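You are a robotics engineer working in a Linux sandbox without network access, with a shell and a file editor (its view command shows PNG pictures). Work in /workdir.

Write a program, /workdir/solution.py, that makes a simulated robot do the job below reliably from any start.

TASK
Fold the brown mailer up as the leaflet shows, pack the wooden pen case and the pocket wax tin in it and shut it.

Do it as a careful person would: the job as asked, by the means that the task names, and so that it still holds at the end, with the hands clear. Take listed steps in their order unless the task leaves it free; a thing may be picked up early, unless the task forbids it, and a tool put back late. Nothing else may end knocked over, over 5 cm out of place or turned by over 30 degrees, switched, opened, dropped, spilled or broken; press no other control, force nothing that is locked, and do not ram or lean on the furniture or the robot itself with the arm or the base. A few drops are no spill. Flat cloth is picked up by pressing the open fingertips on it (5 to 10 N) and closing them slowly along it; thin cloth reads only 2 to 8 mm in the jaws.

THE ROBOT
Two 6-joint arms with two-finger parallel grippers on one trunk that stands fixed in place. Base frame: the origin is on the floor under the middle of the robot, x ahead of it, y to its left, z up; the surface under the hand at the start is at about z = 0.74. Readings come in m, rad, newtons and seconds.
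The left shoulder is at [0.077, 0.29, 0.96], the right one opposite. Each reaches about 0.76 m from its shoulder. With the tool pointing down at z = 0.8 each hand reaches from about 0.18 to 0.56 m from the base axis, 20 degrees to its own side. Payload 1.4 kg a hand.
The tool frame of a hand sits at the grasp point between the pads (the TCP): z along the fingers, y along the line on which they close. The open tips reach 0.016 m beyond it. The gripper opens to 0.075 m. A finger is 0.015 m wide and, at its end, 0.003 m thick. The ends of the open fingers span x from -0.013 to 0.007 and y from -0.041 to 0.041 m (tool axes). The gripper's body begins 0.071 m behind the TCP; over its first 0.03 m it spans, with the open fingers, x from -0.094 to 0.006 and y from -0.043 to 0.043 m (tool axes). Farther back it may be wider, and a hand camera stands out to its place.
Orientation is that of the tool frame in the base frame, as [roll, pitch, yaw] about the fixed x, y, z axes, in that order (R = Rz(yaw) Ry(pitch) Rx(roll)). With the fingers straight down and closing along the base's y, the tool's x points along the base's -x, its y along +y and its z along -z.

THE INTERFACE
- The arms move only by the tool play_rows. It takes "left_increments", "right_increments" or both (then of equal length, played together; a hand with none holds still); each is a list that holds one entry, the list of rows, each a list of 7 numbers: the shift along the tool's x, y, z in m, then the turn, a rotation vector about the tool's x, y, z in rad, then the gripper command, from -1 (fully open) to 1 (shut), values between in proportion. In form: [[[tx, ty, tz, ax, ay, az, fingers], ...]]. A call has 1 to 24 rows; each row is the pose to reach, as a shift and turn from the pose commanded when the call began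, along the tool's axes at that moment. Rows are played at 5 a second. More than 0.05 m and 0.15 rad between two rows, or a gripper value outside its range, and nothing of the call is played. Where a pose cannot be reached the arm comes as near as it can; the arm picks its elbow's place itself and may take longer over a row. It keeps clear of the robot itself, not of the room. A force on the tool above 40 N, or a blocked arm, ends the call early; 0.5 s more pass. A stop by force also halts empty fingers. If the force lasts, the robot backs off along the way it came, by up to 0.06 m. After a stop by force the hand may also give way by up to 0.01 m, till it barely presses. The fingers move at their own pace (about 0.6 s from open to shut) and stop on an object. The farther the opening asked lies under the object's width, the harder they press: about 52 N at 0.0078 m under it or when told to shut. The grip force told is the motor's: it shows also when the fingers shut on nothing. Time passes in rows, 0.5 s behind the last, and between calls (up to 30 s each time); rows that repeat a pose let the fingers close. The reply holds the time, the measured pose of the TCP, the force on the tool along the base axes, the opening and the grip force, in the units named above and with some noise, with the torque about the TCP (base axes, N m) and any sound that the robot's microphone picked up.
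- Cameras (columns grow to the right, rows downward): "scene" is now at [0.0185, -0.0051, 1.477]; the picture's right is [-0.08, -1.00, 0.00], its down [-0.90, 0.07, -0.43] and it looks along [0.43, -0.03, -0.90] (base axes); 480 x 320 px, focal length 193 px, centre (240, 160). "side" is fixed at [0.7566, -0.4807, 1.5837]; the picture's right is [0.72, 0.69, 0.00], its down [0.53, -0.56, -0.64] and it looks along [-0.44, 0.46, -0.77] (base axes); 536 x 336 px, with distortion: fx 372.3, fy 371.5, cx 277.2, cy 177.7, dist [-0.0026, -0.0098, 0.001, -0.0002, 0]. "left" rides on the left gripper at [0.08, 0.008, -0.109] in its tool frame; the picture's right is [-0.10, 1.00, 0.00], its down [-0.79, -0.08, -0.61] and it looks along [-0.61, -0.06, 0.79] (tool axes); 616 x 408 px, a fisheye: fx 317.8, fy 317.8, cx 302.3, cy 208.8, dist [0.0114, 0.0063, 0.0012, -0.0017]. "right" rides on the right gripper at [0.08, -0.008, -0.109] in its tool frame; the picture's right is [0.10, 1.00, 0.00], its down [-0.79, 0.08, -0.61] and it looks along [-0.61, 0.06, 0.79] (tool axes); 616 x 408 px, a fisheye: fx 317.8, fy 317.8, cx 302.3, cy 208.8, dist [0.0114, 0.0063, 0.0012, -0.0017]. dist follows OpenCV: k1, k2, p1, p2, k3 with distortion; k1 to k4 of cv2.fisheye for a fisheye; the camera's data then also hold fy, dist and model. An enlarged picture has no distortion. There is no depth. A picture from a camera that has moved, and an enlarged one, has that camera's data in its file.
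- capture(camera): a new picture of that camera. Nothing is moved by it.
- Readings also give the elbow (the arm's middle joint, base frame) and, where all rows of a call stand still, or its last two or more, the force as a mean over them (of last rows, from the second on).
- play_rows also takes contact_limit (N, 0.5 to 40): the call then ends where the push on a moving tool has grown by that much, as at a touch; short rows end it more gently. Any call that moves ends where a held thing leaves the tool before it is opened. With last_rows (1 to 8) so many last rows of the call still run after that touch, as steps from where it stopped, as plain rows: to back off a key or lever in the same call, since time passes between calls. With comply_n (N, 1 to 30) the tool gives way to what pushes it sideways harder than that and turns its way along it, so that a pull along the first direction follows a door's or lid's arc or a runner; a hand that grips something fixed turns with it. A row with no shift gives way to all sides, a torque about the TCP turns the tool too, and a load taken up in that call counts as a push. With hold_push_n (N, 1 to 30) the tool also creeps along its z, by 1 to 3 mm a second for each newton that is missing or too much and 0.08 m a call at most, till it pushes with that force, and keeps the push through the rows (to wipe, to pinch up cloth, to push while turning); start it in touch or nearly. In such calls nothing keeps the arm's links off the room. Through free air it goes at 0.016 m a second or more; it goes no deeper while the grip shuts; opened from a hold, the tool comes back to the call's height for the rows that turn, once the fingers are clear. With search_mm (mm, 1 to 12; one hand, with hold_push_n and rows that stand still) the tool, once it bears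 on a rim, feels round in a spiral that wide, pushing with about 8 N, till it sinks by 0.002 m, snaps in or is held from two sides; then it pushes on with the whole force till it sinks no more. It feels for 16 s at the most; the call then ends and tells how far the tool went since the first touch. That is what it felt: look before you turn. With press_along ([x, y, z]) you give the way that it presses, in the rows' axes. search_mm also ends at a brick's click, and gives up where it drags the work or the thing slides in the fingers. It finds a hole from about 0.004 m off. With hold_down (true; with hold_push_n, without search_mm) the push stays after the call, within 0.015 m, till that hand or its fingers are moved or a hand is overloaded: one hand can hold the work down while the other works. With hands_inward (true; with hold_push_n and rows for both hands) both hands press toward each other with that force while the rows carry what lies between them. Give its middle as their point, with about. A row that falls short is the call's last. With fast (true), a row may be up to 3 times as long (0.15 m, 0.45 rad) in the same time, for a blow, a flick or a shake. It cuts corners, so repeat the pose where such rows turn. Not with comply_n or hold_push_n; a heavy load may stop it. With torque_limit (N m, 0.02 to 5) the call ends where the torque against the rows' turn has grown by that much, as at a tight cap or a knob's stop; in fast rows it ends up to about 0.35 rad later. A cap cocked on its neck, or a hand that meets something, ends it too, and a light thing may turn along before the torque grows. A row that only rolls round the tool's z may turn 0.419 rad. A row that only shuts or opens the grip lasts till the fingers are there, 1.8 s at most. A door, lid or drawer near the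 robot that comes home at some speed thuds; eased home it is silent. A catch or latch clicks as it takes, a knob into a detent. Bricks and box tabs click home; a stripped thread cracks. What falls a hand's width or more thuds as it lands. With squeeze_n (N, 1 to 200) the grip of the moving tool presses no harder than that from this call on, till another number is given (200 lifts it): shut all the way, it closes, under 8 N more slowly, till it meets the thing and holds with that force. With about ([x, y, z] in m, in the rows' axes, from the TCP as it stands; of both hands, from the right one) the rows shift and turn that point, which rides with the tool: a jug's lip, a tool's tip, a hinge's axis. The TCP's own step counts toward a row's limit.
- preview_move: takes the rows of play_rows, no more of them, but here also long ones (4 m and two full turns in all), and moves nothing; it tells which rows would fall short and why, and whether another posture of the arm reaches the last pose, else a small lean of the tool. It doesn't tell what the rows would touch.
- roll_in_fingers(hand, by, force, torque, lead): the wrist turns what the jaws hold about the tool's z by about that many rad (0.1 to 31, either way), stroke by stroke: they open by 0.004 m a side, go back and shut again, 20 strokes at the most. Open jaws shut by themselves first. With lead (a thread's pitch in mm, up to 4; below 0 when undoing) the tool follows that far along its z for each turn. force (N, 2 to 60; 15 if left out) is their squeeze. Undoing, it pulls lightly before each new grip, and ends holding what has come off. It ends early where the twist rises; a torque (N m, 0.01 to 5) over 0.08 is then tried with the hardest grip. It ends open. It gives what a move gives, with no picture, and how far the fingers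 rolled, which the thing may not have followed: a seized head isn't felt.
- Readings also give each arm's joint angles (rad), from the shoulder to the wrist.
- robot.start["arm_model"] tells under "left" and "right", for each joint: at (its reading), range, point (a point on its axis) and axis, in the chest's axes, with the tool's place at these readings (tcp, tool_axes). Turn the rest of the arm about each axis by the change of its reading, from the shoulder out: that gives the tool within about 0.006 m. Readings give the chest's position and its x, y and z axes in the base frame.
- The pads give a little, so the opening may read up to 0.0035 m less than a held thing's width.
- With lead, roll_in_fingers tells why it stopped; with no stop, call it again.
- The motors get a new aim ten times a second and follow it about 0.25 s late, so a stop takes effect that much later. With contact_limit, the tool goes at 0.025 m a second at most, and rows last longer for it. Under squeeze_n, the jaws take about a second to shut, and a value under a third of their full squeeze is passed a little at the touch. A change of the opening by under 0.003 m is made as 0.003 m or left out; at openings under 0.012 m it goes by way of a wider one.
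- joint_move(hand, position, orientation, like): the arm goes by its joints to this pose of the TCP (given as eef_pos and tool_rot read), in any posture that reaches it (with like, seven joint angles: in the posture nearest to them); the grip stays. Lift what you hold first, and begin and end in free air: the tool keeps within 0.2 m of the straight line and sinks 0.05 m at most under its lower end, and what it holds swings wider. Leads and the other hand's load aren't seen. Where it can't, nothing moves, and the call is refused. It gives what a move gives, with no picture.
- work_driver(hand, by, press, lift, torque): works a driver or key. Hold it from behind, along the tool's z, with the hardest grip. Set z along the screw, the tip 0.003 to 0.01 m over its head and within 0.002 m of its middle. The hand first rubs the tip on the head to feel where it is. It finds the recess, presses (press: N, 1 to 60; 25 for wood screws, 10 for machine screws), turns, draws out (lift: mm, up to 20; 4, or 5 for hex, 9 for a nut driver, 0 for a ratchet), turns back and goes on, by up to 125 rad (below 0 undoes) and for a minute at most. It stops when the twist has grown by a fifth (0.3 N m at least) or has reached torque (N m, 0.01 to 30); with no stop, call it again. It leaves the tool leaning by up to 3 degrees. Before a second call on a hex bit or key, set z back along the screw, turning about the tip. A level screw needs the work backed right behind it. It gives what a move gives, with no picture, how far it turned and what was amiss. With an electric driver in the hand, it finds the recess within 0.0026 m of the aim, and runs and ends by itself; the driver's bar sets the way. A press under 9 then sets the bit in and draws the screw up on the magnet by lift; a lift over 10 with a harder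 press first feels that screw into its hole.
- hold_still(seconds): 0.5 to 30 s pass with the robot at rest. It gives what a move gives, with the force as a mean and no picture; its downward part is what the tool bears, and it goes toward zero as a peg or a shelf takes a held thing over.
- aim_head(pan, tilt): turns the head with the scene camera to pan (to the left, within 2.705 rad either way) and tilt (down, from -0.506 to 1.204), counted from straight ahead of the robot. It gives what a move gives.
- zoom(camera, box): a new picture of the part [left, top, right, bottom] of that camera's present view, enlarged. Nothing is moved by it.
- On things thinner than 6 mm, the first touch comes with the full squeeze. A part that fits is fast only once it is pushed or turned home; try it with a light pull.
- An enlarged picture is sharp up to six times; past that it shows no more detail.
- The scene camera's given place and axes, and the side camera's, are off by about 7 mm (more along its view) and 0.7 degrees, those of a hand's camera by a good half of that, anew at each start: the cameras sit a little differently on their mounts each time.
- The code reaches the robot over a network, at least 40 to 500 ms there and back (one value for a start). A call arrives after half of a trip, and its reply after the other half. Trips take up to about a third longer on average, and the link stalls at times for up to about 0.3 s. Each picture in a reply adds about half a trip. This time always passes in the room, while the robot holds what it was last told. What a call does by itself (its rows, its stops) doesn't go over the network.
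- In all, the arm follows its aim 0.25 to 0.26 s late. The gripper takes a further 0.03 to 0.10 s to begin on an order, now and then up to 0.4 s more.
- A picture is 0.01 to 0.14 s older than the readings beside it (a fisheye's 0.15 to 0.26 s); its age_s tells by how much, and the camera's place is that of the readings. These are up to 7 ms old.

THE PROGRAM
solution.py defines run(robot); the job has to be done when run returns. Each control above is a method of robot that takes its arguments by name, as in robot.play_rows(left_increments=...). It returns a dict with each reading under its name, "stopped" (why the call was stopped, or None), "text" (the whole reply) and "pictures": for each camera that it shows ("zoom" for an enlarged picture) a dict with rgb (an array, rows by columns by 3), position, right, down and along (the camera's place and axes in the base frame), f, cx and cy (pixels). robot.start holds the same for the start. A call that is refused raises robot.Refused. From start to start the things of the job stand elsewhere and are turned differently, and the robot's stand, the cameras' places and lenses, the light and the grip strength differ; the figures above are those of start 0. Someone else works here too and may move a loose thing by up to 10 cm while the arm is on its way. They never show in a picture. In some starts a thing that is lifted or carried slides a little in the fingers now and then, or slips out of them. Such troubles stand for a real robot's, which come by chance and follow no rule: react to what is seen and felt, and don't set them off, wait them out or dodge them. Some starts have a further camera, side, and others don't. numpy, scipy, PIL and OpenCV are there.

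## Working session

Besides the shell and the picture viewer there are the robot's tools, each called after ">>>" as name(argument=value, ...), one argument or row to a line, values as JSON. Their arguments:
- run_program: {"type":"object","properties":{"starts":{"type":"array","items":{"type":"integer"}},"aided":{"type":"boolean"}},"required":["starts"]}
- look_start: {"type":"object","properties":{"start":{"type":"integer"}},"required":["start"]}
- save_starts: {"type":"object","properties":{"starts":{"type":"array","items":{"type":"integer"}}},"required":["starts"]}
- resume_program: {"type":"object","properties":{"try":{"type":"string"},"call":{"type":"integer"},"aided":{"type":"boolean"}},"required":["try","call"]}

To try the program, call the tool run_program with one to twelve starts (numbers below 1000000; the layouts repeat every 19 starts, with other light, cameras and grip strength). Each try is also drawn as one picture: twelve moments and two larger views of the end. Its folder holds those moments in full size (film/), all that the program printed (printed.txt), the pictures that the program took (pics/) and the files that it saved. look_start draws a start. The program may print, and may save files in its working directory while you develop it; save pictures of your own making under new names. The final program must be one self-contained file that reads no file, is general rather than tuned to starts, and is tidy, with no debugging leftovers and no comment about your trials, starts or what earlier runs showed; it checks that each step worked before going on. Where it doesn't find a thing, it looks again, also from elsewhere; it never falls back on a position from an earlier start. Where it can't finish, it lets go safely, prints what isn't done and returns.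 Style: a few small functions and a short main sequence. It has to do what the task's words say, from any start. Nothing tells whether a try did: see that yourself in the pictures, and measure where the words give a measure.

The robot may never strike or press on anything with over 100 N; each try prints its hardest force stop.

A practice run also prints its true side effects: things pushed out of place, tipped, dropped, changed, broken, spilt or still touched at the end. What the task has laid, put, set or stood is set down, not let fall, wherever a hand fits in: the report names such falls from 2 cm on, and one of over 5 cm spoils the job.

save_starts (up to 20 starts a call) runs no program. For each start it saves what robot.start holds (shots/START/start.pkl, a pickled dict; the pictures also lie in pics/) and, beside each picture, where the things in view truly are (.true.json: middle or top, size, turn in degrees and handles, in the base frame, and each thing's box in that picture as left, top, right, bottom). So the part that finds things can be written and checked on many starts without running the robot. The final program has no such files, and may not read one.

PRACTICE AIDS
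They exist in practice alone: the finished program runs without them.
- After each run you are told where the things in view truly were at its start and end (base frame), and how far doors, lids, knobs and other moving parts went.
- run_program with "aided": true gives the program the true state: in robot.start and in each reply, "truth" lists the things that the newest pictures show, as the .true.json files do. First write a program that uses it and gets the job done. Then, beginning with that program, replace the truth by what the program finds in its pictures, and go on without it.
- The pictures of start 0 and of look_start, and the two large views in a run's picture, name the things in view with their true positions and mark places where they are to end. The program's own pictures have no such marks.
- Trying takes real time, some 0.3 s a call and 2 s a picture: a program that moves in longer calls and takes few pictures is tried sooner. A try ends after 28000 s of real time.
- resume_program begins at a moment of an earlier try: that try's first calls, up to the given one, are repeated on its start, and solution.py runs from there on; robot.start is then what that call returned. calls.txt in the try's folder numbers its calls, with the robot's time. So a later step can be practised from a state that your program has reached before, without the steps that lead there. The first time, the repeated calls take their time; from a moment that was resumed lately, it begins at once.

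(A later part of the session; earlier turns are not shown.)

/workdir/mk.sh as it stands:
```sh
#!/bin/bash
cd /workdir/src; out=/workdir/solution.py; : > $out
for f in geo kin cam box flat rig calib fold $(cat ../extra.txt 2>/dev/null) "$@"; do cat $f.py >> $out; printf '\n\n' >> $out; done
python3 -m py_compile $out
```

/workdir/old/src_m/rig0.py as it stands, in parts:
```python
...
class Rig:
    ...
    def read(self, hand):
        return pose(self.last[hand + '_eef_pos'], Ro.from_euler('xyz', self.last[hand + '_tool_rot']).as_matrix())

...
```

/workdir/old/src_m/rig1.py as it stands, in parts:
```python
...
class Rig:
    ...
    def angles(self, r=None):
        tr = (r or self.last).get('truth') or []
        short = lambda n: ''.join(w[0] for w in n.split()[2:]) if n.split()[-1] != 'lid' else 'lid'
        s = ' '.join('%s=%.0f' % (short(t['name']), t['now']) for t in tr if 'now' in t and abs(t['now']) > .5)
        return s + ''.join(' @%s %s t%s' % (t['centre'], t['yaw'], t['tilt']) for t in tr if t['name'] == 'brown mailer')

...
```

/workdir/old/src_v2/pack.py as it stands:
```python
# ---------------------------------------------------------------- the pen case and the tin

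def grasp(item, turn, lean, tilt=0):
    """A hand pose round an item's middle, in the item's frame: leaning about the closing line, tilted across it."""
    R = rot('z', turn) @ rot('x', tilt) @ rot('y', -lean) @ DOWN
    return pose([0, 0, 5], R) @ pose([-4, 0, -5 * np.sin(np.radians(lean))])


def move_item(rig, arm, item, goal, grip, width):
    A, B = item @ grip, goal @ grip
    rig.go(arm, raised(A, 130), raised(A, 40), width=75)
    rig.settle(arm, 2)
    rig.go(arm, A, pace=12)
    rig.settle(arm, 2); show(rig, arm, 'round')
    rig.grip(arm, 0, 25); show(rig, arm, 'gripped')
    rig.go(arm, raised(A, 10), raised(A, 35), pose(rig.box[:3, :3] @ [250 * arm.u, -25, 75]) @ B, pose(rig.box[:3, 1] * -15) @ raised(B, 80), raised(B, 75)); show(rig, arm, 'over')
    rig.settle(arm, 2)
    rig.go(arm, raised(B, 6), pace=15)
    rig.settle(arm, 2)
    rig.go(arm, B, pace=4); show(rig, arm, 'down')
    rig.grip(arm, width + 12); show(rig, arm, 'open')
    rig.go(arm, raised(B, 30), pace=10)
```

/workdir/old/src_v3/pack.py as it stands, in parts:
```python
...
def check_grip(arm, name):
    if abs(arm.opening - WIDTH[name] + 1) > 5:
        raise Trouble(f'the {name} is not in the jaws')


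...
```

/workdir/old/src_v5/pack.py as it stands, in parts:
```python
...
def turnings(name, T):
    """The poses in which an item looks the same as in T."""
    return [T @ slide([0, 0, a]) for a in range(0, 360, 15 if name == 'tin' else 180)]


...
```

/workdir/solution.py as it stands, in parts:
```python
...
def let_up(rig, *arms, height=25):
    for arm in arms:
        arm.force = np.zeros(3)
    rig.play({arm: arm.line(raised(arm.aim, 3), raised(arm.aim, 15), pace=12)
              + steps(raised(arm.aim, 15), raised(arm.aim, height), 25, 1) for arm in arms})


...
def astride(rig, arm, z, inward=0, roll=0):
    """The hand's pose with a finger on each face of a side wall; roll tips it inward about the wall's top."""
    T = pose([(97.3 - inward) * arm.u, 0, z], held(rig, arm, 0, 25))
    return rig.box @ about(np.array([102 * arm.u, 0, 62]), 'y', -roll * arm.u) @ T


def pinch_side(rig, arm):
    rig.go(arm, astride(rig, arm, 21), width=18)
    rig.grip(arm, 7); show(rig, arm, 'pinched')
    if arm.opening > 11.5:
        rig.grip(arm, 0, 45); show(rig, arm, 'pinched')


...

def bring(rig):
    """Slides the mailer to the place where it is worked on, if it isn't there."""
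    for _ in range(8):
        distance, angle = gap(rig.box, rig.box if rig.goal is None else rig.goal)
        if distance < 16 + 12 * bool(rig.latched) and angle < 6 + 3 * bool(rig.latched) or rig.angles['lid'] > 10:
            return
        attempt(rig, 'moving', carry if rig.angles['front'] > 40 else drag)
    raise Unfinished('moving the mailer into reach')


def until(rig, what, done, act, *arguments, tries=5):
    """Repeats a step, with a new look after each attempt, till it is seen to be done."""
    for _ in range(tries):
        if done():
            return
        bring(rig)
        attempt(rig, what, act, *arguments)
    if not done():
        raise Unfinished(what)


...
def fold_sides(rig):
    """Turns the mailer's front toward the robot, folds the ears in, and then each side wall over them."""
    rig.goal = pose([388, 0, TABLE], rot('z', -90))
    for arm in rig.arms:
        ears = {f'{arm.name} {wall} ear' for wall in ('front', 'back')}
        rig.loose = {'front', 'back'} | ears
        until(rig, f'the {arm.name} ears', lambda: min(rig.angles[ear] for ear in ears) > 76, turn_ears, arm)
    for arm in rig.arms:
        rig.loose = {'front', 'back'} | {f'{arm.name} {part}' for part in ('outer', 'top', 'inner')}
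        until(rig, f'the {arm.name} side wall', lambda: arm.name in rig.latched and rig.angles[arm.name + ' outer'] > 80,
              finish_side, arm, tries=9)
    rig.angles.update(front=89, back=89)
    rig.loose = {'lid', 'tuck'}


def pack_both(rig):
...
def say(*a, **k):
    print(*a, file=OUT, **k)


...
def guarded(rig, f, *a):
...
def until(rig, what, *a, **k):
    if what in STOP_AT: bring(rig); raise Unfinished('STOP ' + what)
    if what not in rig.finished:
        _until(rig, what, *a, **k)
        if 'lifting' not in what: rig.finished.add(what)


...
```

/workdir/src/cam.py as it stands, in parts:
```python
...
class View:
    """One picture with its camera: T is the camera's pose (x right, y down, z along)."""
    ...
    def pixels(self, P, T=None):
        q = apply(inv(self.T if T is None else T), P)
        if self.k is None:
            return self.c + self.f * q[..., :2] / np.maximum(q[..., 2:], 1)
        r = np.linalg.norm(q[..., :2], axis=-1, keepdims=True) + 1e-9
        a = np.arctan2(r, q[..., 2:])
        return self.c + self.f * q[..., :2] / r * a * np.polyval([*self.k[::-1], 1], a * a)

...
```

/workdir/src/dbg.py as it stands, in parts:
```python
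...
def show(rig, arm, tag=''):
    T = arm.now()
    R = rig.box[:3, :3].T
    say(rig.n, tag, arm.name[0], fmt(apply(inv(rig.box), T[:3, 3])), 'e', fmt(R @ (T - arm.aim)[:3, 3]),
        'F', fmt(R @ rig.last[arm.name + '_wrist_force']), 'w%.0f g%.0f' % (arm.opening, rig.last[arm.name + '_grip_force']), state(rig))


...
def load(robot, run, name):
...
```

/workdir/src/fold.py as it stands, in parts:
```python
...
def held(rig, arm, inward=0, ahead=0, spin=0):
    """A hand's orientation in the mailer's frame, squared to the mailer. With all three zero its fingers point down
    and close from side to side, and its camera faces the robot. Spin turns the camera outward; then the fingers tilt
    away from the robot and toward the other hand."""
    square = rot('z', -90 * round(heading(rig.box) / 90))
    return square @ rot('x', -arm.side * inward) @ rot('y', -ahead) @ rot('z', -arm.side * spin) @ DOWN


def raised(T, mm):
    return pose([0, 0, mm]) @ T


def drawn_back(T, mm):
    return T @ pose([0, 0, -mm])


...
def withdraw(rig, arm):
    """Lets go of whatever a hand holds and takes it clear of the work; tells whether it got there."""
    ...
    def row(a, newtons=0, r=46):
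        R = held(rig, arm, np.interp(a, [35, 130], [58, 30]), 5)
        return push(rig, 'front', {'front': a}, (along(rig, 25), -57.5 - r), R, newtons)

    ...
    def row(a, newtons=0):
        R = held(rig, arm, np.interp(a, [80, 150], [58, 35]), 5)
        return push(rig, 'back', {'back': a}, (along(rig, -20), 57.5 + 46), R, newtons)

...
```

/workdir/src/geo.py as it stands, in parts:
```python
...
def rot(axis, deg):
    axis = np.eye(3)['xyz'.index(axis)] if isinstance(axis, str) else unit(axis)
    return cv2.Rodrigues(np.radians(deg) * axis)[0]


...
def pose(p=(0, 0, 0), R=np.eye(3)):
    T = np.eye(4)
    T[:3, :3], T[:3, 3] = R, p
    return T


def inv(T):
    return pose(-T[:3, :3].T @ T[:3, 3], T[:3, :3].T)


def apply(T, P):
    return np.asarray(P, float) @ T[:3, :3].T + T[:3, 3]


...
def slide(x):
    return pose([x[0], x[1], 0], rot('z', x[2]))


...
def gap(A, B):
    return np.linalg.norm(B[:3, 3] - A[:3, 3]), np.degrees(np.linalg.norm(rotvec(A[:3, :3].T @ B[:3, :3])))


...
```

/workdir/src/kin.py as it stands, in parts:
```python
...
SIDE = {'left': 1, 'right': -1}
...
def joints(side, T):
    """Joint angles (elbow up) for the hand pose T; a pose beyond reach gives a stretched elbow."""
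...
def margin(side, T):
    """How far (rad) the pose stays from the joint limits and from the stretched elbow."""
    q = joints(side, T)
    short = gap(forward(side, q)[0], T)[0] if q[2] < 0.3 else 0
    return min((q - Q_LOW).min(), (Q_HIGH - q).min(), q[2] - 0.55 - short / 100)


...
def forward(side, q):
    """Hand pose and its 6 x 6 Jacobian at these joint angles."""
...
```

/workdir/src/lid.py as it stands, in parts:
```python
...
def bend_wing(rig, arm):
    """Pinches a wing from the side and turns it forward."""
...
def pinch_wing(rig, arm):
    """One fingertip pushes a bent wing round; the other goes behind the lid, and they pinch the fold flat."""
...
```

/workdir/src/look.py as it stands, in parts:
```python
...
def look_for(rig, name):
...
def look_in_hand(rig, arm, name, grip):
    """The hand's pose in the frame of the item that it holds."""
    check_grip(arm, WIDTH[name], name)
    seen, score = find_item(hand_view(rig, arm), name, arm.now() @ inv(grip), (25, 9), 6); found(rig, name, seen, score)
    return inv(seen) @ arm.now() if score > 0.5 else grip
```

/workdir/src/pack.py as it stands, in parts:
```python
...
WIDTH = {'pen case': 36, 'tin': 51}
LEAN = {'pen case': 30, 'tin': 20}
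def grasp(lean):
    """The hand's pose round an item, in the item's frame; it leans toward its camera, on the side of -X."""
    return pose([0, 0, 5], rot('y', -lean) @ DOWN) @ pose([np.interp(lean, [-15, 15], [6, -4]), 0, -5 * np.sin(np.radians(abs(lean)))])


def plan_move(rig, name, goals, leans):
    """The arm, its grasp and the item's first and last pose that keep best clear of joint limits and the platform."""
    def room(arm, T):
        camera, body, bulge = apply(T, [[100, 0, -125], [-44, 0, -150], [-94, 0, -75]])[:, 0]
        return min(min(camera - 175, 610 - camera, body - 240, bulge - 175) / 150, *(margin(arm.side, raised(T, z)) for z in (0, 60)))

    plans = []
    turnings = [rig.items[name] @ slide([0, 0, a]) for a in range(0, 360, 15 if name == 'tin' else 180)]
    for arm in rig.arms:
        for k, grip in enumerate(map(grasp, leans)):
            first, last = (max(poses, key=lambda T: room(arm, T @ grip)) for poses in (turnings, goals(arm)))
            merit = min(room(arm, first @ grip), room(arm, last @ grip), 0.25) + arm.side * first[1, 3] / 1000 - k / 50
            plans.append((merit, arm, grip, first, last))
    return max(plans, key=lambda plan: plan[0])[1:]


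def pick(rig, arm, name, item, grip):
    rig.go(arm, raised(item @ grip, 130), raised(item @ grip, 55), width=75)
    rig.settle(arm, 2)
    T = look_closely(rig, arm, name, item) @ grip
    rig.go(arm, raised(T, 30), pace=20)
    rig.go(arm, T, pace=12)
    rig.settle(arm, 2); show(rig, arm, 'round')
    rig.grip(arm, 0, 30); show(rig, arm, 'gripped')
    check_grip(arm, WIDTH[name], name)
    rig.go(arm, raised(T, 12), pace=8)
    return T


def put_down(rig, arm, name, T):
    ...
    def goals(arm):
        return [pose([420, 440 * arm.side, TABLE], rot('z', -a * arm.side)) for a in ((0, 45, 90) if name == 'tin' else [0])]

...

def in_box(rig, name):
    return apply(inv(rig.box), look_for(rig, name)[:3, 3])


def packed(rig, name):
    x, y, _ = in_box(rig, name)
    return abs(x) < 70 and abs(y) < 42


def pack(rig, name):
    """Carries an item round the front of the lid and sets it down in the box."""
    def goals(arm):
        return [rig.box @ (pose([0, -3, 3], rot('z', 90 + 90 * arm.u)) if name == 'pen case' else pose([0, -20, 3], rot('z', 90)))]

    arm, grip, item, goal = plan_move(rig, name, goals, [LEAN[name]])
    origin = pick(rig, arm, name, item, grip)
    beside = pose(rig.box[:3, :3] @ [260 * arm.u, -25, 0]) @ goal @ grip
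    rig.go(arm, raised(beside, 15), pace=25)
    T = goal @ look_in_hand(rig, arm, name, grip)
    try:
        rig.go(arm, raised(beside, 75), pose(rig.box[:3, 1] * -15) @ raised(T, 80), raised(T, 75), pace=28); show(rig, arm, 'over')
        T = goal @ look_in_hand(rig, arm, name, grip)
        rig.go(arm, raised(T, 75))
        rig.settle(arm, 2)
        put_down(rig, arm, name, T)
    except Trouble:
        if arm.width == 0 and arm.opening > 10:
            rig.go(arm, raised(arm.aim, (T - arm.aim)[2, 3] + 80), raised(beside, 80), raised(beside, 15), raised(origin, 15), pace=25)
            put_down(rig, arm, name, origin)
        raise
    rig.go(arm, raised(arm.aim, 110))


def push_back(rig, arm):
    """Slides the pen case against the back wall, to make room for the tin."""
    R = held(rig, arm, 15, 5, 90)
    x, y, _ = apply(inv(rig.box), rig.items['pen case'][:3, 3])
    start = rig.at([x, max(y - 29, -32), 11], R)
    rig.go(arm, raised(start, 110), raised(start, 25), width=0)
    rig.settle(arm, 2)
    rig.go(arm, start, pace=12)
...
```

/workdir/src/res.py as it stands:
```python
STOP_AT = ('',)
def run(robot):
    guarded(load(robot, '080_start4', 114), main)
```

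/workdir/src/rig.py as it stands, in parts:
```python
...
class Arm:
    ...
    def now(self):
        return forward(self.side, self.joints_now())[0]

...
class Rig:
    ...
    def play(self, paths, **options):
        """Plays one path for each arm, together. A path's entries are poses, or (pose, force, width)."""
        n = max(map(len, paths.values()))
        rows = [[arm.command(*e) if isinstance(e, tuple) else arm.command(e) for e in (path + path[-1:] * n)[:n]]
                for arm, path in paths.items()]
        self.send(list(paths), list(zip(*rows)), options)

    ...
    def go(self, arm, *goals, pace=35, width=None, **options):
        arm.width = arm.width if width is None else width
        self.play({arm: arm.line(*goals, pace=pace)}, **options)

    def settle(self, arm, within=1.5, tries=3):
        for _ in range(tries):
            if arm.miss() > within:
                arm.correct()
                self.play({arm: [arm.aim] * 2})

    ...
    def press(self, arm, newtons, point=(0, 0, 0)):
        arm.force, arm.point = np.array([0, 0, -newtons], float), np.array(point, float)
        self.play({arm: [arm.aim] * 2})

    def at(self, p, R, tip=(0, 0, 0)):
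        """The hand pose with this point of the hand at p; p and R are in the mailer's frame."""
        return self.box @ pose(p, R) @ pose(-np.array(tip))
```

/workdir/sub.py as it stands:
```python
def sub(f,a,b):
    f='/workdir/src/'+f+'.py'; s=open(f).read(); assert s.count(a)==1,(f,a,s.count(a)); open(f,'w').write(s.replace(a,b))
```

View /workdir/runs/083_start27/film.png

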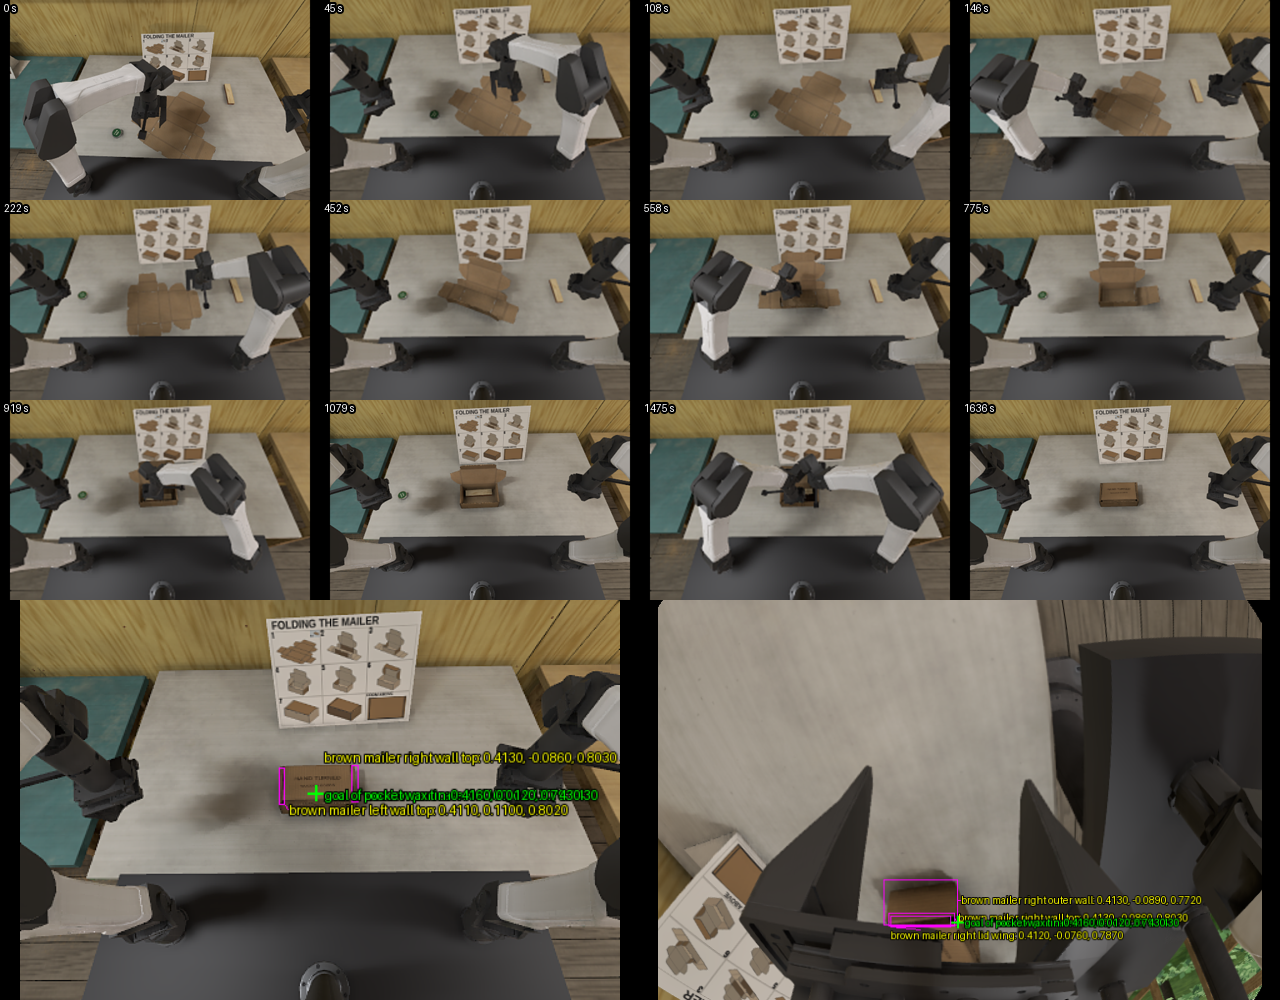

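```bash
cd /workdir && for r in 083_start27 083_start34 083_start30 083_start36 083_start37 083_start25 082_start0 082_start3 082_start4; do echo == $r; awk '/^## packing the tin/{on=1} /^## the tuck/{on=0} on' runs/$r/out.txt | grep -E 'item|over|down|gripped' | tail -7 | cut -c1-110; done
```

```text
== 083_start27
595 item tin 0.99 421,445,740 in box -442,36,0 149 err -2,6,0 tilt 0
598 gripped l -446,38,8 e -2,1,0 F -1,-1,4 w50 g26  box+1,-1,-1
601 item tin 0.97 345,261,759 in box -259,-44,19 89 err 0,1,-1 tilt 1
602 over l 5,-13,88 e 5,2,2 F -4,-5,0 w50 g26  box+1,-1,-1
603 item tin 0.97 375,-3,820 in box 5,-18,80 89 err 5,1,0 tilt 1
612 down l 3,-15,13 e 3,1,2 F 1,-1,2 w50 g26  box+1,-1,-1
621 item tin 0.81 367,4,743 in box -2,-25,3 0 err 4,1,0 tilt 0
== 083_start34
461 item tin 0.99 458,450,740 in box -447,50,0 121 err 6,0,0 tilt 0
467 gripped l -452,51,8 e -3,-1,0 F -1,2,0 w50 g29  box-1,-1,+0
470 item tin 0.91 368,264,758 in box -260,-37,18 91 err 9,-3,-3 tilt 0
471 over l 1,-23,87 e 3,0,1 F -5,-5,0 w50 g30  box-1,-1,+0
472 item tin 0.96 379,0,819 in box 3,-20,79 89 err 8,-3,-1 tilt 1
480 down l -2,-21,11 e 0,1,0 F 0,-1,2 w50 g29  box-1,-1,+0
489 item tin 0.81 376,7,743 in box -4,-23,3 0 err 3,0,0 tilt 0
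== 083_start30
514 item tin 0.99 423,446,740 in box -437,25,0 134 err 1,8,0 tilt 0
520 gripped l -443,26,8 e -4,-1,0 F -1,3,-1 w49 g27  box+1,-3,+0
523 item tin 0.97 356,268,760 in box -260,-45,20 89 err 1,2,-1 tilt 1
524 over l -2,-17,84 e -2,-4,-2 F -4,-6,-2 w49 g27  box+1,-3,+0
525 item tin 0.98 381,11,816 in box -3,-24,76 89 err 4,2,0 tilt 1
533 down l 6,-13,13 e 5,1,2 F 0,-1,4 w49 g27  box+1,-3,+0
542 item tin 0.96 385,3,743 in box 6,-20,3 0 err 3,0,0 tilt 0
== 083_start36
484 item tin 0.99 422,440,740 in box -434,17,0 136 err -1,3,0 tilt 0
490 gripped l -438,28,12 e -2,9,4 F 1,1,-1 w49 g27  box-1,-2,+0
493 item tin 0.96 349,267,759 in box -260,-53,19 89 err -2,-1,2 tilt 1
494 over l 0,-9,85 e 0,-2,-1 F -5,-7,0 w49 g27  box-1,-2,+0
495 item tin 0.97 376,6,817 in box 0,-22,77 89 err 2,0,6 tilt 2
501 down l 0,-6,17 e 1,0,6 F -1,0,6 w49 g27  box-1,-2,+0
510 item tin 0.97 378,9,743 in box -2,-20,3 -0 err 1,0,0 tilt 0
== 083_start37
555 item tin 0.99 398,377,740 in box -372,-17,0 152 err 0,7,0 tilt 0
561 gripped l -378,-13,9 e -3,2,1 F 0,4,0 w49 g26  box-0,-2,+0
564 item tin 0.94 362,266,760 in box -259,-50,20 90 err -1,1,1 tilt 0
565 over l 0,-14,86 e -1,-5,0 F -4,-6,-1 w49 g26  box-0,-2,+0
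566 item tin 0.98 380,7,818 in box -1,-23,78 89 err 1,2,3 tilt 2
575 down l 2,-9,14 e 1,3,3 F 0,-1,5 w49 g26  box-0,-2,+0
584 item tin 0.99 385,5,743 in box 1,-18,3 -0 err 1,0,0 tilt 0
== 083_start25
518 item tin 0.99 398,468,740 in box -467,1,0 151 err -2,6,0 tilt 0
521 gripped l -469,3,7 e 0,0,-1 F -1,2,4 w50 g31  box-1,-2,+1
524 item tin 0.96 347,262,759 in box -260,-47,19 89 err 1,0,0 tilt 1
525 over l 3,-14,87 e 2,-1,1 F -5,-5,-1 w50 g31  box-1,-2,+1
526 item tin 0.98 372,-1,819 in box 2,-19,79 89 err 5,0,5 tilt 2
532 down l 2,-14,16 e 1,2,5 F 1,-2,6 w50 g30  box-1,-2,+1
541 item tin 0.96 369,2,743 in box -1,-22,3 0 err 3,-2,0 tilt 0
== 082_start0
546 item tin 0.99 429,440,740 in box -428,-11,0 142 err 6,3,0 tilt 0
552 gripped l -428,-7,9 e 3,2,1 F 0,0,0 w50 g26  box-0,-1,+1
555 item tin 0.95 379,276,759 in box -259,-41,19 89 err 7,-2,-2 tilt 2
556 over l 0,-23,85 e 0,-4,-1 F -3,-5,-1 w50 g26  box-0,-1,+1
557 item tin 0.95 366,16,817 in box 0,-24,77 89 err 7,1,-2 tilt 1
562 down l 2,-20,10 e 2,0,-1 F 1,0,2 w50 g26  box-0,-1,+1
571 item tin 0.90 367,12,743 in box 3,-22,3 -0 err 3,-1,0 tilt 0
== 082_start3
538 item tin 0.99 423,437,740 in box -434,34,0 134 err 1,3,0 tilt 0
543 gripped l -435,37,7 e 1,1,-1 F -1,3,0 w50 g29  box-0,-2,+0
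546 item tin 0.89 352,261,760 in box -259,-39,20 89 err 3,0,-3 tilt 1
547 over l 3,-18,86 e 3,2,0 F -4,-6,-1 w50 g29  box-0,-2,+0
548 item tin 0.96 378,-2,818 in box 4,-16,78 89 err 4,-1,0 tilt 1
556 down l 1,-22,12 e 2,-1,1 F -1,0,2 w50 g30  box-0,-2,+0
565 item tin 0.96 372,3,743 in box -1,-22,3 -0 err 3,0,0 tilt 0
== 082_start4
526 item tin 0.99 420,438,740 in box -435,10,0 135 err -3,4,0 tilt 0
532 gripped l -443,18,10 e -5,5,2 F 2,-4,1 w49 g29  box+0,-2,-1
535 item tin 0.88 357,261,758 in box -258,-53,18 89 err -5,0,0 tilt 0
536 over l -1,-12,87 e 0,-5,1 F -3,-6,-1 w49 g29  box+0,-2,-1
537 item tin 0.95 385,4,819 in box -2,-23,79 89 err 0,2,3 tilt 2
546 down l 1,-6,14 e 1,2,3 F 0,-2,2 w49 g28  box+0,-2,-1
555 item tin 0.99 391,2,743 in box 1,-17,3 0 err 2,0,0 tilt 0
```

```bash
cd /workdir && cat dev.py | head -30; cat > t11.py <<'E'
exec(open('/workdir/dev.py').read())
for f in ('track','items'): exec(open(f'/workdir/src/{f}.py').read())
import pickle
tiles=[]
for r,ns in (('083_start27',(595,603,621)),('083_start34',(461,472,489)),('083_start36',(484,495,510))):
    L=pickle.load(open(f'/workdir/runs/{r}/log.pkl','rb')); row=[]
    for n in ns:
        e=[e for e in L if e['n']<=n][-1]
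        name,pic=list(e['pictures'].items())[0]
        v=View(pic)
        if name in SIDE:
            a=e['arms'][name=='right']; now=forward(a['side'],joints(a['side'],a['read'])+a['zero'])[0]
            v.T=now@inv(a['read'])@v.T@a['mount']
        else: v.T=v.T@e['extra']['head']
        t=e['things']['pocket wax tin']; x=e['extra']
        U=x['box0']@inv(x['truth0'])@pose([t['centre'][0]*1000,t['centre'][1]*1000,t['centre'][2]*1000-9])
        c=v.pixels(apply(U,[0,0,9])); a_=np.linspace(0,6.3,40); ring=lambda r,z:v.pixels(apply(U,np.c_[r*np.cos(a_),r*np.sin(a_),a_*0+z]))
        h=np.ptp(ring(25.5,18),axis=0).max()*0.9; s=150/h
        M=np.array([[s,0,150-s*c[0]],[0,s,150-s*c[1]]])
        im=cv2.warpAffine(np.uint8(v.rgb),M,(300,300),flags=cv2.INTER_CUBIC)
        for p in ring(25.5,18): cv2.circle(im,tuple(np.int32(M@[*p,1])),1,(255,0,0),-1)
        row.append(im)
    tiles.append(np.hstack(row)); print(t)
cv2.imwrite('my/a.png',np.vstack(tiles)[...,::-1])
E
python3 t11.py
```

```text
import sys,json,glob,pickle,os,time
for f in ('geo','kin','cam','box','flat'): exec(open(f'/workdir/src/{f}.py').read())
np.set_printoptions(precision=1,suppress=True,linewidth=200)
def loadpic(p):
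    p=p.replace('.png','')
    d=json.load(open(p+'.json')); d['rgb']=cv2.imread(p+'.png')[:,:,::-1].copy(); return d
for f in ('rig','calib','fold'): exec(open(f'/workdir/src/{f}.py').read())
class FakeArm:
    def __init__(s,name): s.name,s.side,s.u=name,SIDE[name],-SIDE[name]
L,R=FakeArm('left'),FakeArm('right')
def BOX(x,y=0,yaw=-90): return pose([x,y,TABLE],rot('z',yaw))
{'name': 'pocket wax tin', 'centre': [0.376, 0.011, 0.752], 'size': [0.051, 0.051, 0.018], 'yaw': -25.0, 'tilt': 0, 'foot_top_z': [0.743, 0.761]}
{'name': 'pocket wax tin', 'centre': [0.375, -0.004, 0.752], 'size': [0.051, 0.051, 0.018], 'yaw': -50.0, 'tilt': 0, 'foot_top_z': [0.743, 0.761]}
{'name': 'pocket wax tin', 'centre': [0.377, 0.018, 0.752], 'size': [0.051, 0.051, 0.018], 'yaw': -75.0, 'tilt': 0, 'foot_top_z': [0.743, 0.761]}
```

View /workdir/my/a.png

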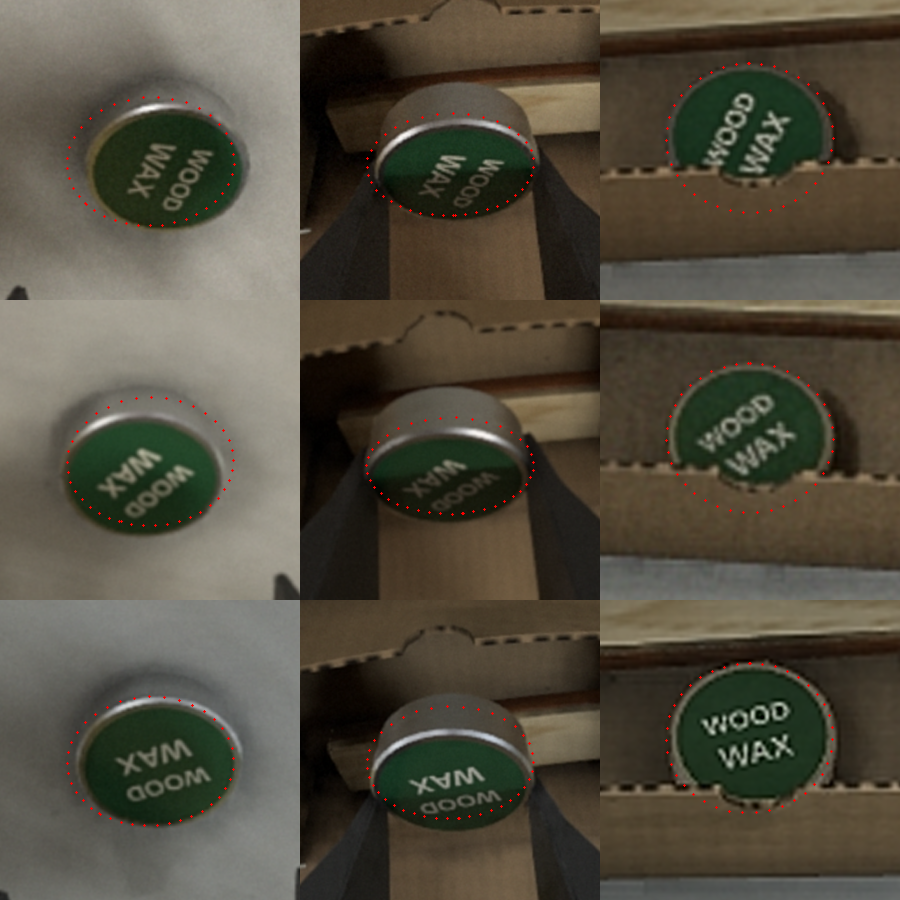

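```bash
cd /workdir && cp -r src old/src_v6 && cat sub.py && python3 - <<'E'
from sub import sub
sub('fold','''        T = rig.at([45 * arm.u, -57.5, 38], held(rig, arm, 15, 0, 90))''','''        T = rig.at([60 * arm.u, -57.5, 38], held(rig, arm, 25, 0, 90))''')
sub('fold','''def withdraw(rig, arm):
    """Lets go of whatever a hand holds and takes it clear of the work; tells whether it got there."""
    with suppress(Trouble):
        rig.press(arm, 0)
        rig.grip(arm, 75 * (arm.opening > 1))
        back = drawn_back(arm.aim, 70)
''','''def withdraw(rig, arm, mm):
    """Lets go of whatever a hand holds and takes it back and up, clear of the work; tells whether it got there."""
    with suppress(Trouble):
        rig.press(arm, 0)
    with suppress(Trouble):
        rig.grip(arm, 75 * (arm.opening > 1))
    with suppress(Trouble):
        back = drawn_back(arm.aim, mm)
''')
sub('fold','''    for _ in range(3):
        busy = [arm for arm in busy if not withdraw(rig, arm)]''','''    for mm in (70, 40, 1):
        busy = [arm for arm in busy if not withdraw(rig, arm, mm)]''')
sub('lid','''    if rig.angles[arm.name + ' wing'] < 45:
        bend_wing(rig, arm)
    pinch_wing(rig, arm)
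''','''    (bend_wing if rig.angles[arm.name + ' wing'] < 42 else pinch_wing)(rig, arm)
    rig.go(arm, raised(arm.aim, 30))
''')
E
python3 - <<'E'
import re
s=open('/workdir/src/pack.py').read()
a=s.index('def plan_move'); b=s.index('def pick(')
s=s[:a]+'''def turnings(rig, name):
    """The poses in which an item looks just as it lies."""
    return [rig.items[name] @ slide([0, 0, a]) for a in range(0, 360, 15 if name == 'tin' else 180)]


def plan_move(rig, name, goals, leans):
    """The arm, its grasp and the item's first and last pose that keep best clear of joint limits and the platform."""
    def room(arm, T):
        camera, body, bulge = apply(T, [[100, 0, -125], [-44, 0, -150], [-94, 0, -75]])[:, 0]
        return min(min(camera - 175, 610 - camera, body - 240, bulge - 175) / 150, *(margin(arm.side, raised(T, z)) for z in (0, 60)))

    plans = []
    for arm in rig.arms:
        for k, grip in enumerate(map(grasp, leans)):
            first, last = (max(poses, key=lambda T: room(arm, T @ grip)) for poses in (turnings(rig, name), goals(arm)))
            merit = min(room(arm, first @ grip), room(arm, last @ grip), 0.25) + arm.side * first[1, 3] / 1000 - k / 50
            plans.append((merit, arm, grip, first, last))
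    return max(plans, key=lambda plan: plan[0])[1:]


'''+s[b:]
a=s.index('def in_box(')
s=s[:a]+'''def in_box(rig, name):
    return apply(inv(rig.box), rig.items[name][:3, 3])


def berth(rig, arm, name):
    """Where this hand leaves an item in the box."""
    return rig.box @ (pose([0, -3, 3], rot('z', 90 + 90 * arm.u)) if name == 'pen case' else pose([0, -11, 3], rot('z', 90)))


def packed(rig, name):
    """Whether an item lies in the box, out of the way of the wings and the tuck."""
    look_for(rig, name)
    x, y, _ = in_box(rig, name)
    return abs(x) < (7 if y < 15 else 20) and abs(y) < 42 if name == 'pen case' else abs(x) < 55 and -23 < y < 42


def carry_in(rig, name):
    """Carries an item round the front of the lid and sets it down in the box."""
    arm, grip, item, goal = plan_move(rig, name, lambda arm: [berth(rig, arm, name)], [LEAN[name]])
    origin = pick(rig, arm, name, item, grip)
    beside = pose(rig.box[:3, :3] @ [260 * arm.u, -25, 0]) @ goal @ grip
    forward = pose(rig.box[:3, 1] * -6 * (name == 'tin'))
    rig.go(arm, raised(beside, 15), pace=25)
    T = forward @ goal @ look_in_hand(rig, arm, name, grip)
    try:
        rig.go(arm, raised(beside, 75), pose(rig.box[:3, 1] * -15) @ raised(T, 80), raised(T, 75), pace=28); show(rig, arm, 'over')
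        T = goal @ look_in_hand(rig, arm, name, grip)
        rig.go(arm, raised(forward @ T, 75))
        rig.settle(arm, 2)
        rig.go(arm, raised(forward @ T, 9), pace=15)
        put_down(rig, arm, name, T)
    except Trouble:
        if arm.width == 0 and arm.opening > 10:
            rig.go(arm, raised(arm.aim, (T - arm.aim)[2, 3] + 80), raised(beside, 80), raised(beside, 15), raised(origin, 15), pace=25)
            put_down(rig, arm, name, origin)
        raise
    rig.go(arm, raised(arm.aim, 110))


def shift(rig, arm, name):
    """Takes an item that is in the box and moves it to its place there."""
    goal, grip = berth(rig, arm, name), grasp(LEAN[name])
    T = min(turnings(rig, name), key=lambda item: gap(item, goal)[1]) @ grip
    rig.go(arm, raised(T, 130), raised(T, 35), width=WIDTH[name] + 20)
    rig.settle(arm, 2)
    rig.go(arm, T, pace=12)
    rig.settle(arm, 2)
    rig.grip(arm, 0, 30); show(rig, arm, 'gripped')
    check_grip(arm, WIDTH[name], name)
    put_down(rig, arm, name, goal @ grip)
    rig.go(arm, raised(arm.aim, 110))


def pack(rig, name):
    if (abs(in_box(rig, name)) < [90, 55, 10]).all():
        shift(rig, rig.right, name)
    else:
        carry_in(rig, name)


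def push_back(rig, arm):
    """Opens the jaws between the front wall and the pen case, which slides it against the back wall."""
    x, y, _ = in_box(rig, 'pen case')
    front, R = min(y - 27, -31), held(rig, arm, 15, 5, 90)
    rows = [(rig.at([x, front + width / 2, 11], R), None, width) for width in np.linspace(0, 15 - front, 10)]
    rig.go(arm, raised(rows[0][0], 110), raised(rows[0][0], 25), width=0)
    rig.settle(arm, 2)
    rig.go(arm, rows[0][0], pace=12)
    rig.play({arm: rows + rows[-1:]}); show(rig, arm, 'spread')
    rig.settle(arm, 2); show(rig, arm, 'pushed')
    rig.go(arm, rig.at([x, -10, 16], R), width=20)
    rig.go(arm, raised(arm.aim, 110))
'''
open('/workdir/src/pack.py','w').write(s)
E
python3 - <<'E'
import sys; sys.path.insert(0,'/workdir')
from sub import sub
sub('main','''lambda: in_box(rig, 'pen case')[1] > 26, push_back, rig.right)''','''lambda: look_for(rig, 'pen case') is not None and in_box(rig, 'pen case')[1] > 28, push_back, rig.right)''')
E
grep -n "forward" src/pack.py | head -3
```

```text
def sub(f,a,b):
    f='/workdir/src/'+f+'.py'; s=open(f).read(); assert s.count(a)==1,(f,a,s.count(a)); open(f,'w').write(s.replace(a,b))
93:    forward = pose(rig.box[:3, 1] * -6 * (name == 'tin'))
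95:    T = forward @ goal @ look_in_hand(rig, arm, name, grip)
99:        rig.go(arm, raised(forward @ T, 75))
```

```bash
cd /workdir && python3 - <<'E'
from sub import sub
s=open('src/pack.py').read()
s=s.replace("    forward = pose(rig.box[:3, 1] * -6","    short = pose(rig.box[:3, 1] * -6").replace('forward @','short @')
s=s.replace('''def carry_in(''','''def room_made(rig):
    look_for(rig, 'pen case')
    return in_box(rig, 'pen case')[1] > 28


def carry_in(''')
open('src/pack.py','w').write(s)
sub('main','''lambda: look_for(rig, 'pen case') is not None and in_box(rig, 'pen case')[1] > 28,''','''lambda: room_made(rig),''')
sub('main','''        if done():
            return
        bring(rig)
''','''        bring(rig)
        if done():
            return
''')
sub('main','''    rig.loose = {'lid', 'tuck'}
    until(rig, 'shutting the lid', lambda: rig.angles['lid'] > 80, shut_lid, rig.right, tries=2)''','''    rig.loose = {'lid', 'tuck'}
    until(rig, 'keeping the tin clear of the tuck', lambda: packed(rig, 'tin'), pack, 'tin')
    until(rig, 'shutting the lid', lambda: rig.angles['lid'] > 80, shut_lid, rig.right, tries=2)''')
sub('fold','''    rig.go(arm, astride(rig, arm, 21), width=18)
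    rig.grip(arm, 7); show(rig, arm, 'pinched')''','''    arm.force = np.zeros(3)
    rig.go(arm, astride(rig, arm, PZ), width=18)
    rig.settle(arm, 3, 2)
    rig.grip(arm, 7); show(rig, arm, 'pinched')''')
sub('fold','''def pinch_side(''','''PZ = 18


def pinch_side(''')
E
cat > res.sh <<'E'
#!/bin/bash
# res.sh 'RUN:CALL:stop step[:python]' ... : build a solution that resumes at any of these (matched by the robot's time)
cd /workdir; python3 - "$@" <<'P'
import sys,re
ent={}; files=[]
for a in sys.argv[1:]:
    if ':' not in a: files.append(a); continue
    run,call,stop,*code=a.split(':',3)
    t=[float(l.split()[1]) for l in open(f'runs/{run}/calls.txt') if l.split()[0]==call][0]
    ent[t]=(run,int(call),stop,code[0] if code else '')
open('src/res.py','w').write(f'''ENT = {ent!r}
def run(robot):
    global STOP_AT
    run, call, stop, code = ENT[min(ENT, key=lambda t: abs(t - robot.start['time']))]
    STOP_AT = (stop,); say('resume', run, call, robot.start['time']); exec(code, globals())
    guarded(load(robot, run, call), main)
''')
import os; os.system('./mk.sh dbg go '+' '.join(files)+' res')
P
E
./res.sh '083_start33:335:the right side wall' '083_start27:463:the tuck' '083_start32:544:none'; tail -7 solution.py; sed -n 333,337p runs/083_start33/calls.txt; python3 fake.py | head -7
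```

```text
def run(robot):
    global STOP_AT
    run, call, stop, code = ENT[min(ENT, key=lambda t: abs(t - robot.start['time']))]
    STOP_AT = (stop,); say('resume', run, call, robot.start['time']); exec(code, globals())
    guarded(load(robot, run, call), main)


333 630.2 s joint_move
334 631.0 s joint_move
335 631.0 s zoom
336 637.8 s play_rows
337 638.9 s play_rows
ears   x360 lean  8 m 0.10 | x375 lean  6 m 0.10 | x390 lean  3 m 0.10 | x405 lean  1 m 0.11
rock   x360 lean  0 m 0.31 | x375 lean  0 m 0.31 | x390 lean  0 m 0.31 | x405 lean  0 m 0.28
side   x360 lean  3 m 0.10 | x375 lean  4 m 0.10 | x390 lean  6 m 0.11 | x405 lean  7 m 0.10
side2  x360 lean  0 m 0.24 | x375 lean  0 m 0.23 | x390 lean  0 m 0.22 | x405 lean  0 m 0.21
tuck   x360 lean  0 m 0.30 | x375 lean  0 m 0.30 | x390 lean  0 m 0.30 | x405 lean  0 m 0.30
wing   x360 lean  0 m 0.27 | x375 lean  0 m 0.27 | x390 lean  0 m 0.27 | x405 lean  0 m 0.27
shut   x360 lean  0 m 0.30 | x375 lean  0 m 0.21 | x390 lean  1 m 0.10 | x405 lean  4 m 0.10
```

>>> resume_program(
  try="runs/083_start33",
  call=335,
  aided=true,
)

```text
start 33: the program ran to its end; ended at 1413 s after 412 calls; force stops 1, the hardest at 74 N; side effects: none; picture: runs/084_start33/film.png
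truly, at the start (base frame, m): brown mailer middle [0.415, 0.169, 0.741], turned -99.0 degrees; wooden pen case middle [0.546, -0.199, 0.749], turned 156.0 degrees; brown mailer inside top [0.419, 0.168, 0.743], turned -99.0 degrees; pocket wax tin middle [0.476, 0.464, 0.749], turned 130.0 degrees; brown mailer left inner wall middle [0.447, 0.365, 0.741], turned to 0.0 degrees (shut 90.0, open 0.0); brown mailer left front ear middle [0.349, 0.304, 0.741], turned to -0.0 degrees (shut 90.0, open 0.0); brown mailer left wall top middle [0.441, 0.332, 0.741], turned to 0.0 degrees (shut 90.0, open 0.0); brown mailer left outer wall middle [0.436, 0.298, 0.741], turned to -0.0 degrees (shut 90.0, open 0.0); brown mailer right inner wall middle [0.383, -0.028, 0.741], turned to 0.0 degrees (shut 90.0, open 0.0)
truly, at the end (base frame, m): brown mailer middle [0.397, 0.004, 0.741], turned -88.0 degrees; wooden pen case middle [0.44, -0.433, 0.749], turned -177.0 degrees; brown mailer inside top [0.401, 0.005, 0.743], turned -88.0 degrees; pocket wax tin middle [0.476, 0.464, 0.749], turned 130.0 degrees; brown mailer right inner wall middle [0.403, -0.194, 0.742], turned to -0.0 degrees (shut 90.0, open 0.0); brown mailer left wall top middle [0.393, 0.143, 0.793], turned to 22.4 degrees (shut 90.0, open 0.0); brown mailer right wall top middle [0.402, -0.161, 0.742], turned to 0.0 degrees (shut 90.0, open 0.0); brown mailer left inner wall middle [0.394, 0.119, 0.812], turned to 73.3 degrees (shut 90.0, open 0.0); brown mailer left outer wall middle [0.394, 0.124, 0.766], turned to 52.4 degrees (shut 90.0, open 0.0); brown mailer left front ear middle [0.36, 0.102, 0.772], turned to 87.4 degrees (shut 90.0, open 0.0); brown mailer left lid wing middle [0.477,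 0.119, 0.856], turned to 1.5 degrees (shut 90.0, open 0.0); brown mailer right front ear middle [0.366, -0.096, 0.772], turned to 86.1 degrees (shut 90.0, open 0.0); brown mailer right outer wall middle [0.401, -0.127, 0.742], turned to 0.1 degrees (shut 90.0, open 0.0); brown mailer right lid wing middle [0.485, -0.105, 0.856], turned to -0.0 degrees (shut 90.0, open 0.0); brown mailer left back ear middle [0.431, 0.104, 0.774], turned to 87.0 degrees (shut 90.0, open 0.0); brown mailer right back ear middle [0.437, -0.092, 0.774], turned to 89.4 degrees (shut 90.0, open 0.0)
truly, parts that move: brown mailer left inner wall turns from 90 (shut) to 0 (open) degrees: 0 at the start, 0 to 126.4 on the way, 73.3 at the end; brown mailer left front ear turns from 90 (shut) to 0 (open) degrees: -0 at the start, -27.6 to 151.2 on the way, 87.4 at the end; brown mailer left wall top turns from 90 (shut) to 0 (open) degrees: 0 at the start, 0 to 76.6 on the way, 22.4 at the end; brown mailer left outer wall turns from 90 (shut) to 0 (open) degrees: -0 at the start, -0 to 90.9 on the way, 52.4 at the end; brown mailer right inner wall turns from 90 (shut) to 0 (open) degrees: 0 at the start, -0.1 to 0.1 on the way, -0 at the end; brown mailer front wall turns from 90 (shut) to 0 (open) degrees: 0 at the start, 0 to 146.4 on the way, 85.8 at the end; brown mailer left back ear turns from 90 (shut) to 0 (open) degrees: 0 at the start, -16.5 to 150.6 on the way, 87 at the end; brown mailer back wall turns from 90 (shut) to 0 (open) degrees: -0 at the start, -0.1 to 142 on the way, 80.8 at the end
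```

>>> resume_program(
  try="runs/083_start27",
  call=463,
  aided=true,
)

```text
start 27: the program ran to its end; ended at 991 s after 84 calls; force stops 0; side effects: none; picture: runs/085_start27/film.png
truly, at the start (base frame, m): brown mailer middle [0.314, -0.037, 0.741], turned -119.0 degrees; wooden pen case middle [0.581, -0.398, 0.749], turned -3.0 degrees; brown mailer inside top [0.318, -0.039, 0.743], turned -119.0 degrees; pocket wax tin middle [0.303, 0.249, 0.749], turned -26.0 degrees; brown mailer front wall middle [0.238, 0.006, 0.741], turned to 0.0 degrees (shut 90.0, open 0.0); brown mailer left front ear middle [0.299, 0.113, 0.741], turned to -0.0 degrees (shut 90.0, open 0.0); brown mailer left outer wall middle [0.379, 0.078, 0.741], turned to -0.0 degrees (shut 90.0, open 0.0); brown mailer left wall top middle [0.395, 0.107, 0.741], turned to 0.0 degrees (shut 90.0, open 0.0); brown mailer left inner wall middle [0.411, 0.136, 0.741], turned to 0.0 degrees (shut 90.0, open 0.0); brown mailer right front ear middle [0.179, -0.102, 0.741], turned to -0.0 degrees (shut 90.0, open 0.0); brown mailer left back ear middle [0.45, 0.028, 0.741], turned to 0.0 degrees (shut 90.0, open 0.0); brown mailer back wall middle [0.391, -0.08, 0.741], turned to -0.0 degrees (shut 90.0, open 0.0); brown mailer right outer wall middle [0.25, -0.152, 0.741], turned to -0.0 degrees (shut 90.0, open 0.0); brown mailer right wall top middle [0.233, -0.181, 0.741], turned to 0.0 degrees (shut 90.0, open 0.0); brown mailer right back ear middle [0.33, -0.186, 0.741], turned to 0.0 degrees (shut 90.0, open 0.0); brown mailer left lid wing middle [0.522, -0.025, 0.741], turned to 0.0 degrees (shut 90.0, open 0.0)
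truly, at the end (base frame, m): brown mailer middle [0.416, 0.01, 0.741], turned -84.0 degrees; wooden pen case middle [0.454, 0.02, 0.752], turned 96.0 degrees; brown mailer inside top [0.42, 0.01, 0.743], turned -84.0 degrees; pocket wax tin middle [0.402, 0.011, 0.752], turned -24.0 degrees; brown mailer left lid wing middle [0.471, 0.127, 0.859], turned to 1.3 degrees (shut 90.0, open 0.0); brown mailer left wall top middle [0.407, 0.107, 0.802], turned to 92.5 degrees (shut 90.0, open 0.0); brown mailer left front ear middle [0.375, 0.104, 0.771], turned to 89.5 degrees (shut 90.0, open 0.0); brown mailer right wall top middle [0.426, -0.088, 0.803], turned to 88.6 degrees (shut 90.0, open 0.0); brown mailer right front ear middle [0.393, -0.091, 0.771], turned to 89.5 degrees (shut 90.0, open 0.0); brown mailer left outer wall middle [0.407, 0.11, 0.772], turned to 89.5 degrees (shut 90.0, open 0.0); brown mailer right lid wing middle [0.493, -0.095, 0.859], turned to 0.0 degrees (shut 90.0, open 0.0); brown mailer left inner wall middle [0.407, 0.103, 0.772], turned to 86.8 degrees (shut 90.0, open 0.0); brown mailer right outer wall middle [0.426, -0.091, 0.772], turned to 89.5 degrees (shut 90.0, open 0.0); brown mailer left back ear middle [0.439, 0.11, 0.771], turned to 89.5 degrees (shut 90.0, open 0.0); brown mailer right inner wall middle [0.425, -0.084, 0.773], turned to 90.7 degrees (shut 90.0, open 0.0); brown mailer right back ear middle [0.458, -0.084, 0.771], turned to 89.5 degrees (shut 90.0, open 0.0)
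truly, parts that move: brown mailer front wall turns from 90 (shut) to 0 (open) degrees: 0 at the start, 0 to 146.4 on the way, 89.2 at the end; brown mailer left front ear turns from 90 (shut) to 0 (open) degrees: -0 at the start, -27.9 to 150.2 on the way, 89.5 at the end; brown mailer left outer wall turns from 90 (shut) to 0 (open) degrees: -0 at the start, -0 to 90.5 on the way, 89.5 at the end; brown mailer left wall top turns from 90 (shut) to 0 (open) degrees: 0 at the start, 0 to 94.9 on the way, 92.5 at the end; brown mailer left inner wall turns from 90 (shut) to 0 (open) degrees: 0 at the start, 0 to 111.3 on the way, 86.8 at the end; brown mailer right front ear turns from 90 (shut) to 0 (open) degrees: -0 at the start, -27.9 to 152.2 on the way, 89.5 at the end; brown mailer left back ear turns from 90 (shut) to 0 (open) degrees: 0 at the start, -13.9 to 150.7 on the way, 89.5 at the end; brown mailer back wall turns from 90 (shut) to 0 (open) degrees: -0 at the start, -0 to 141.4 on the way, 89.5 at the end
```

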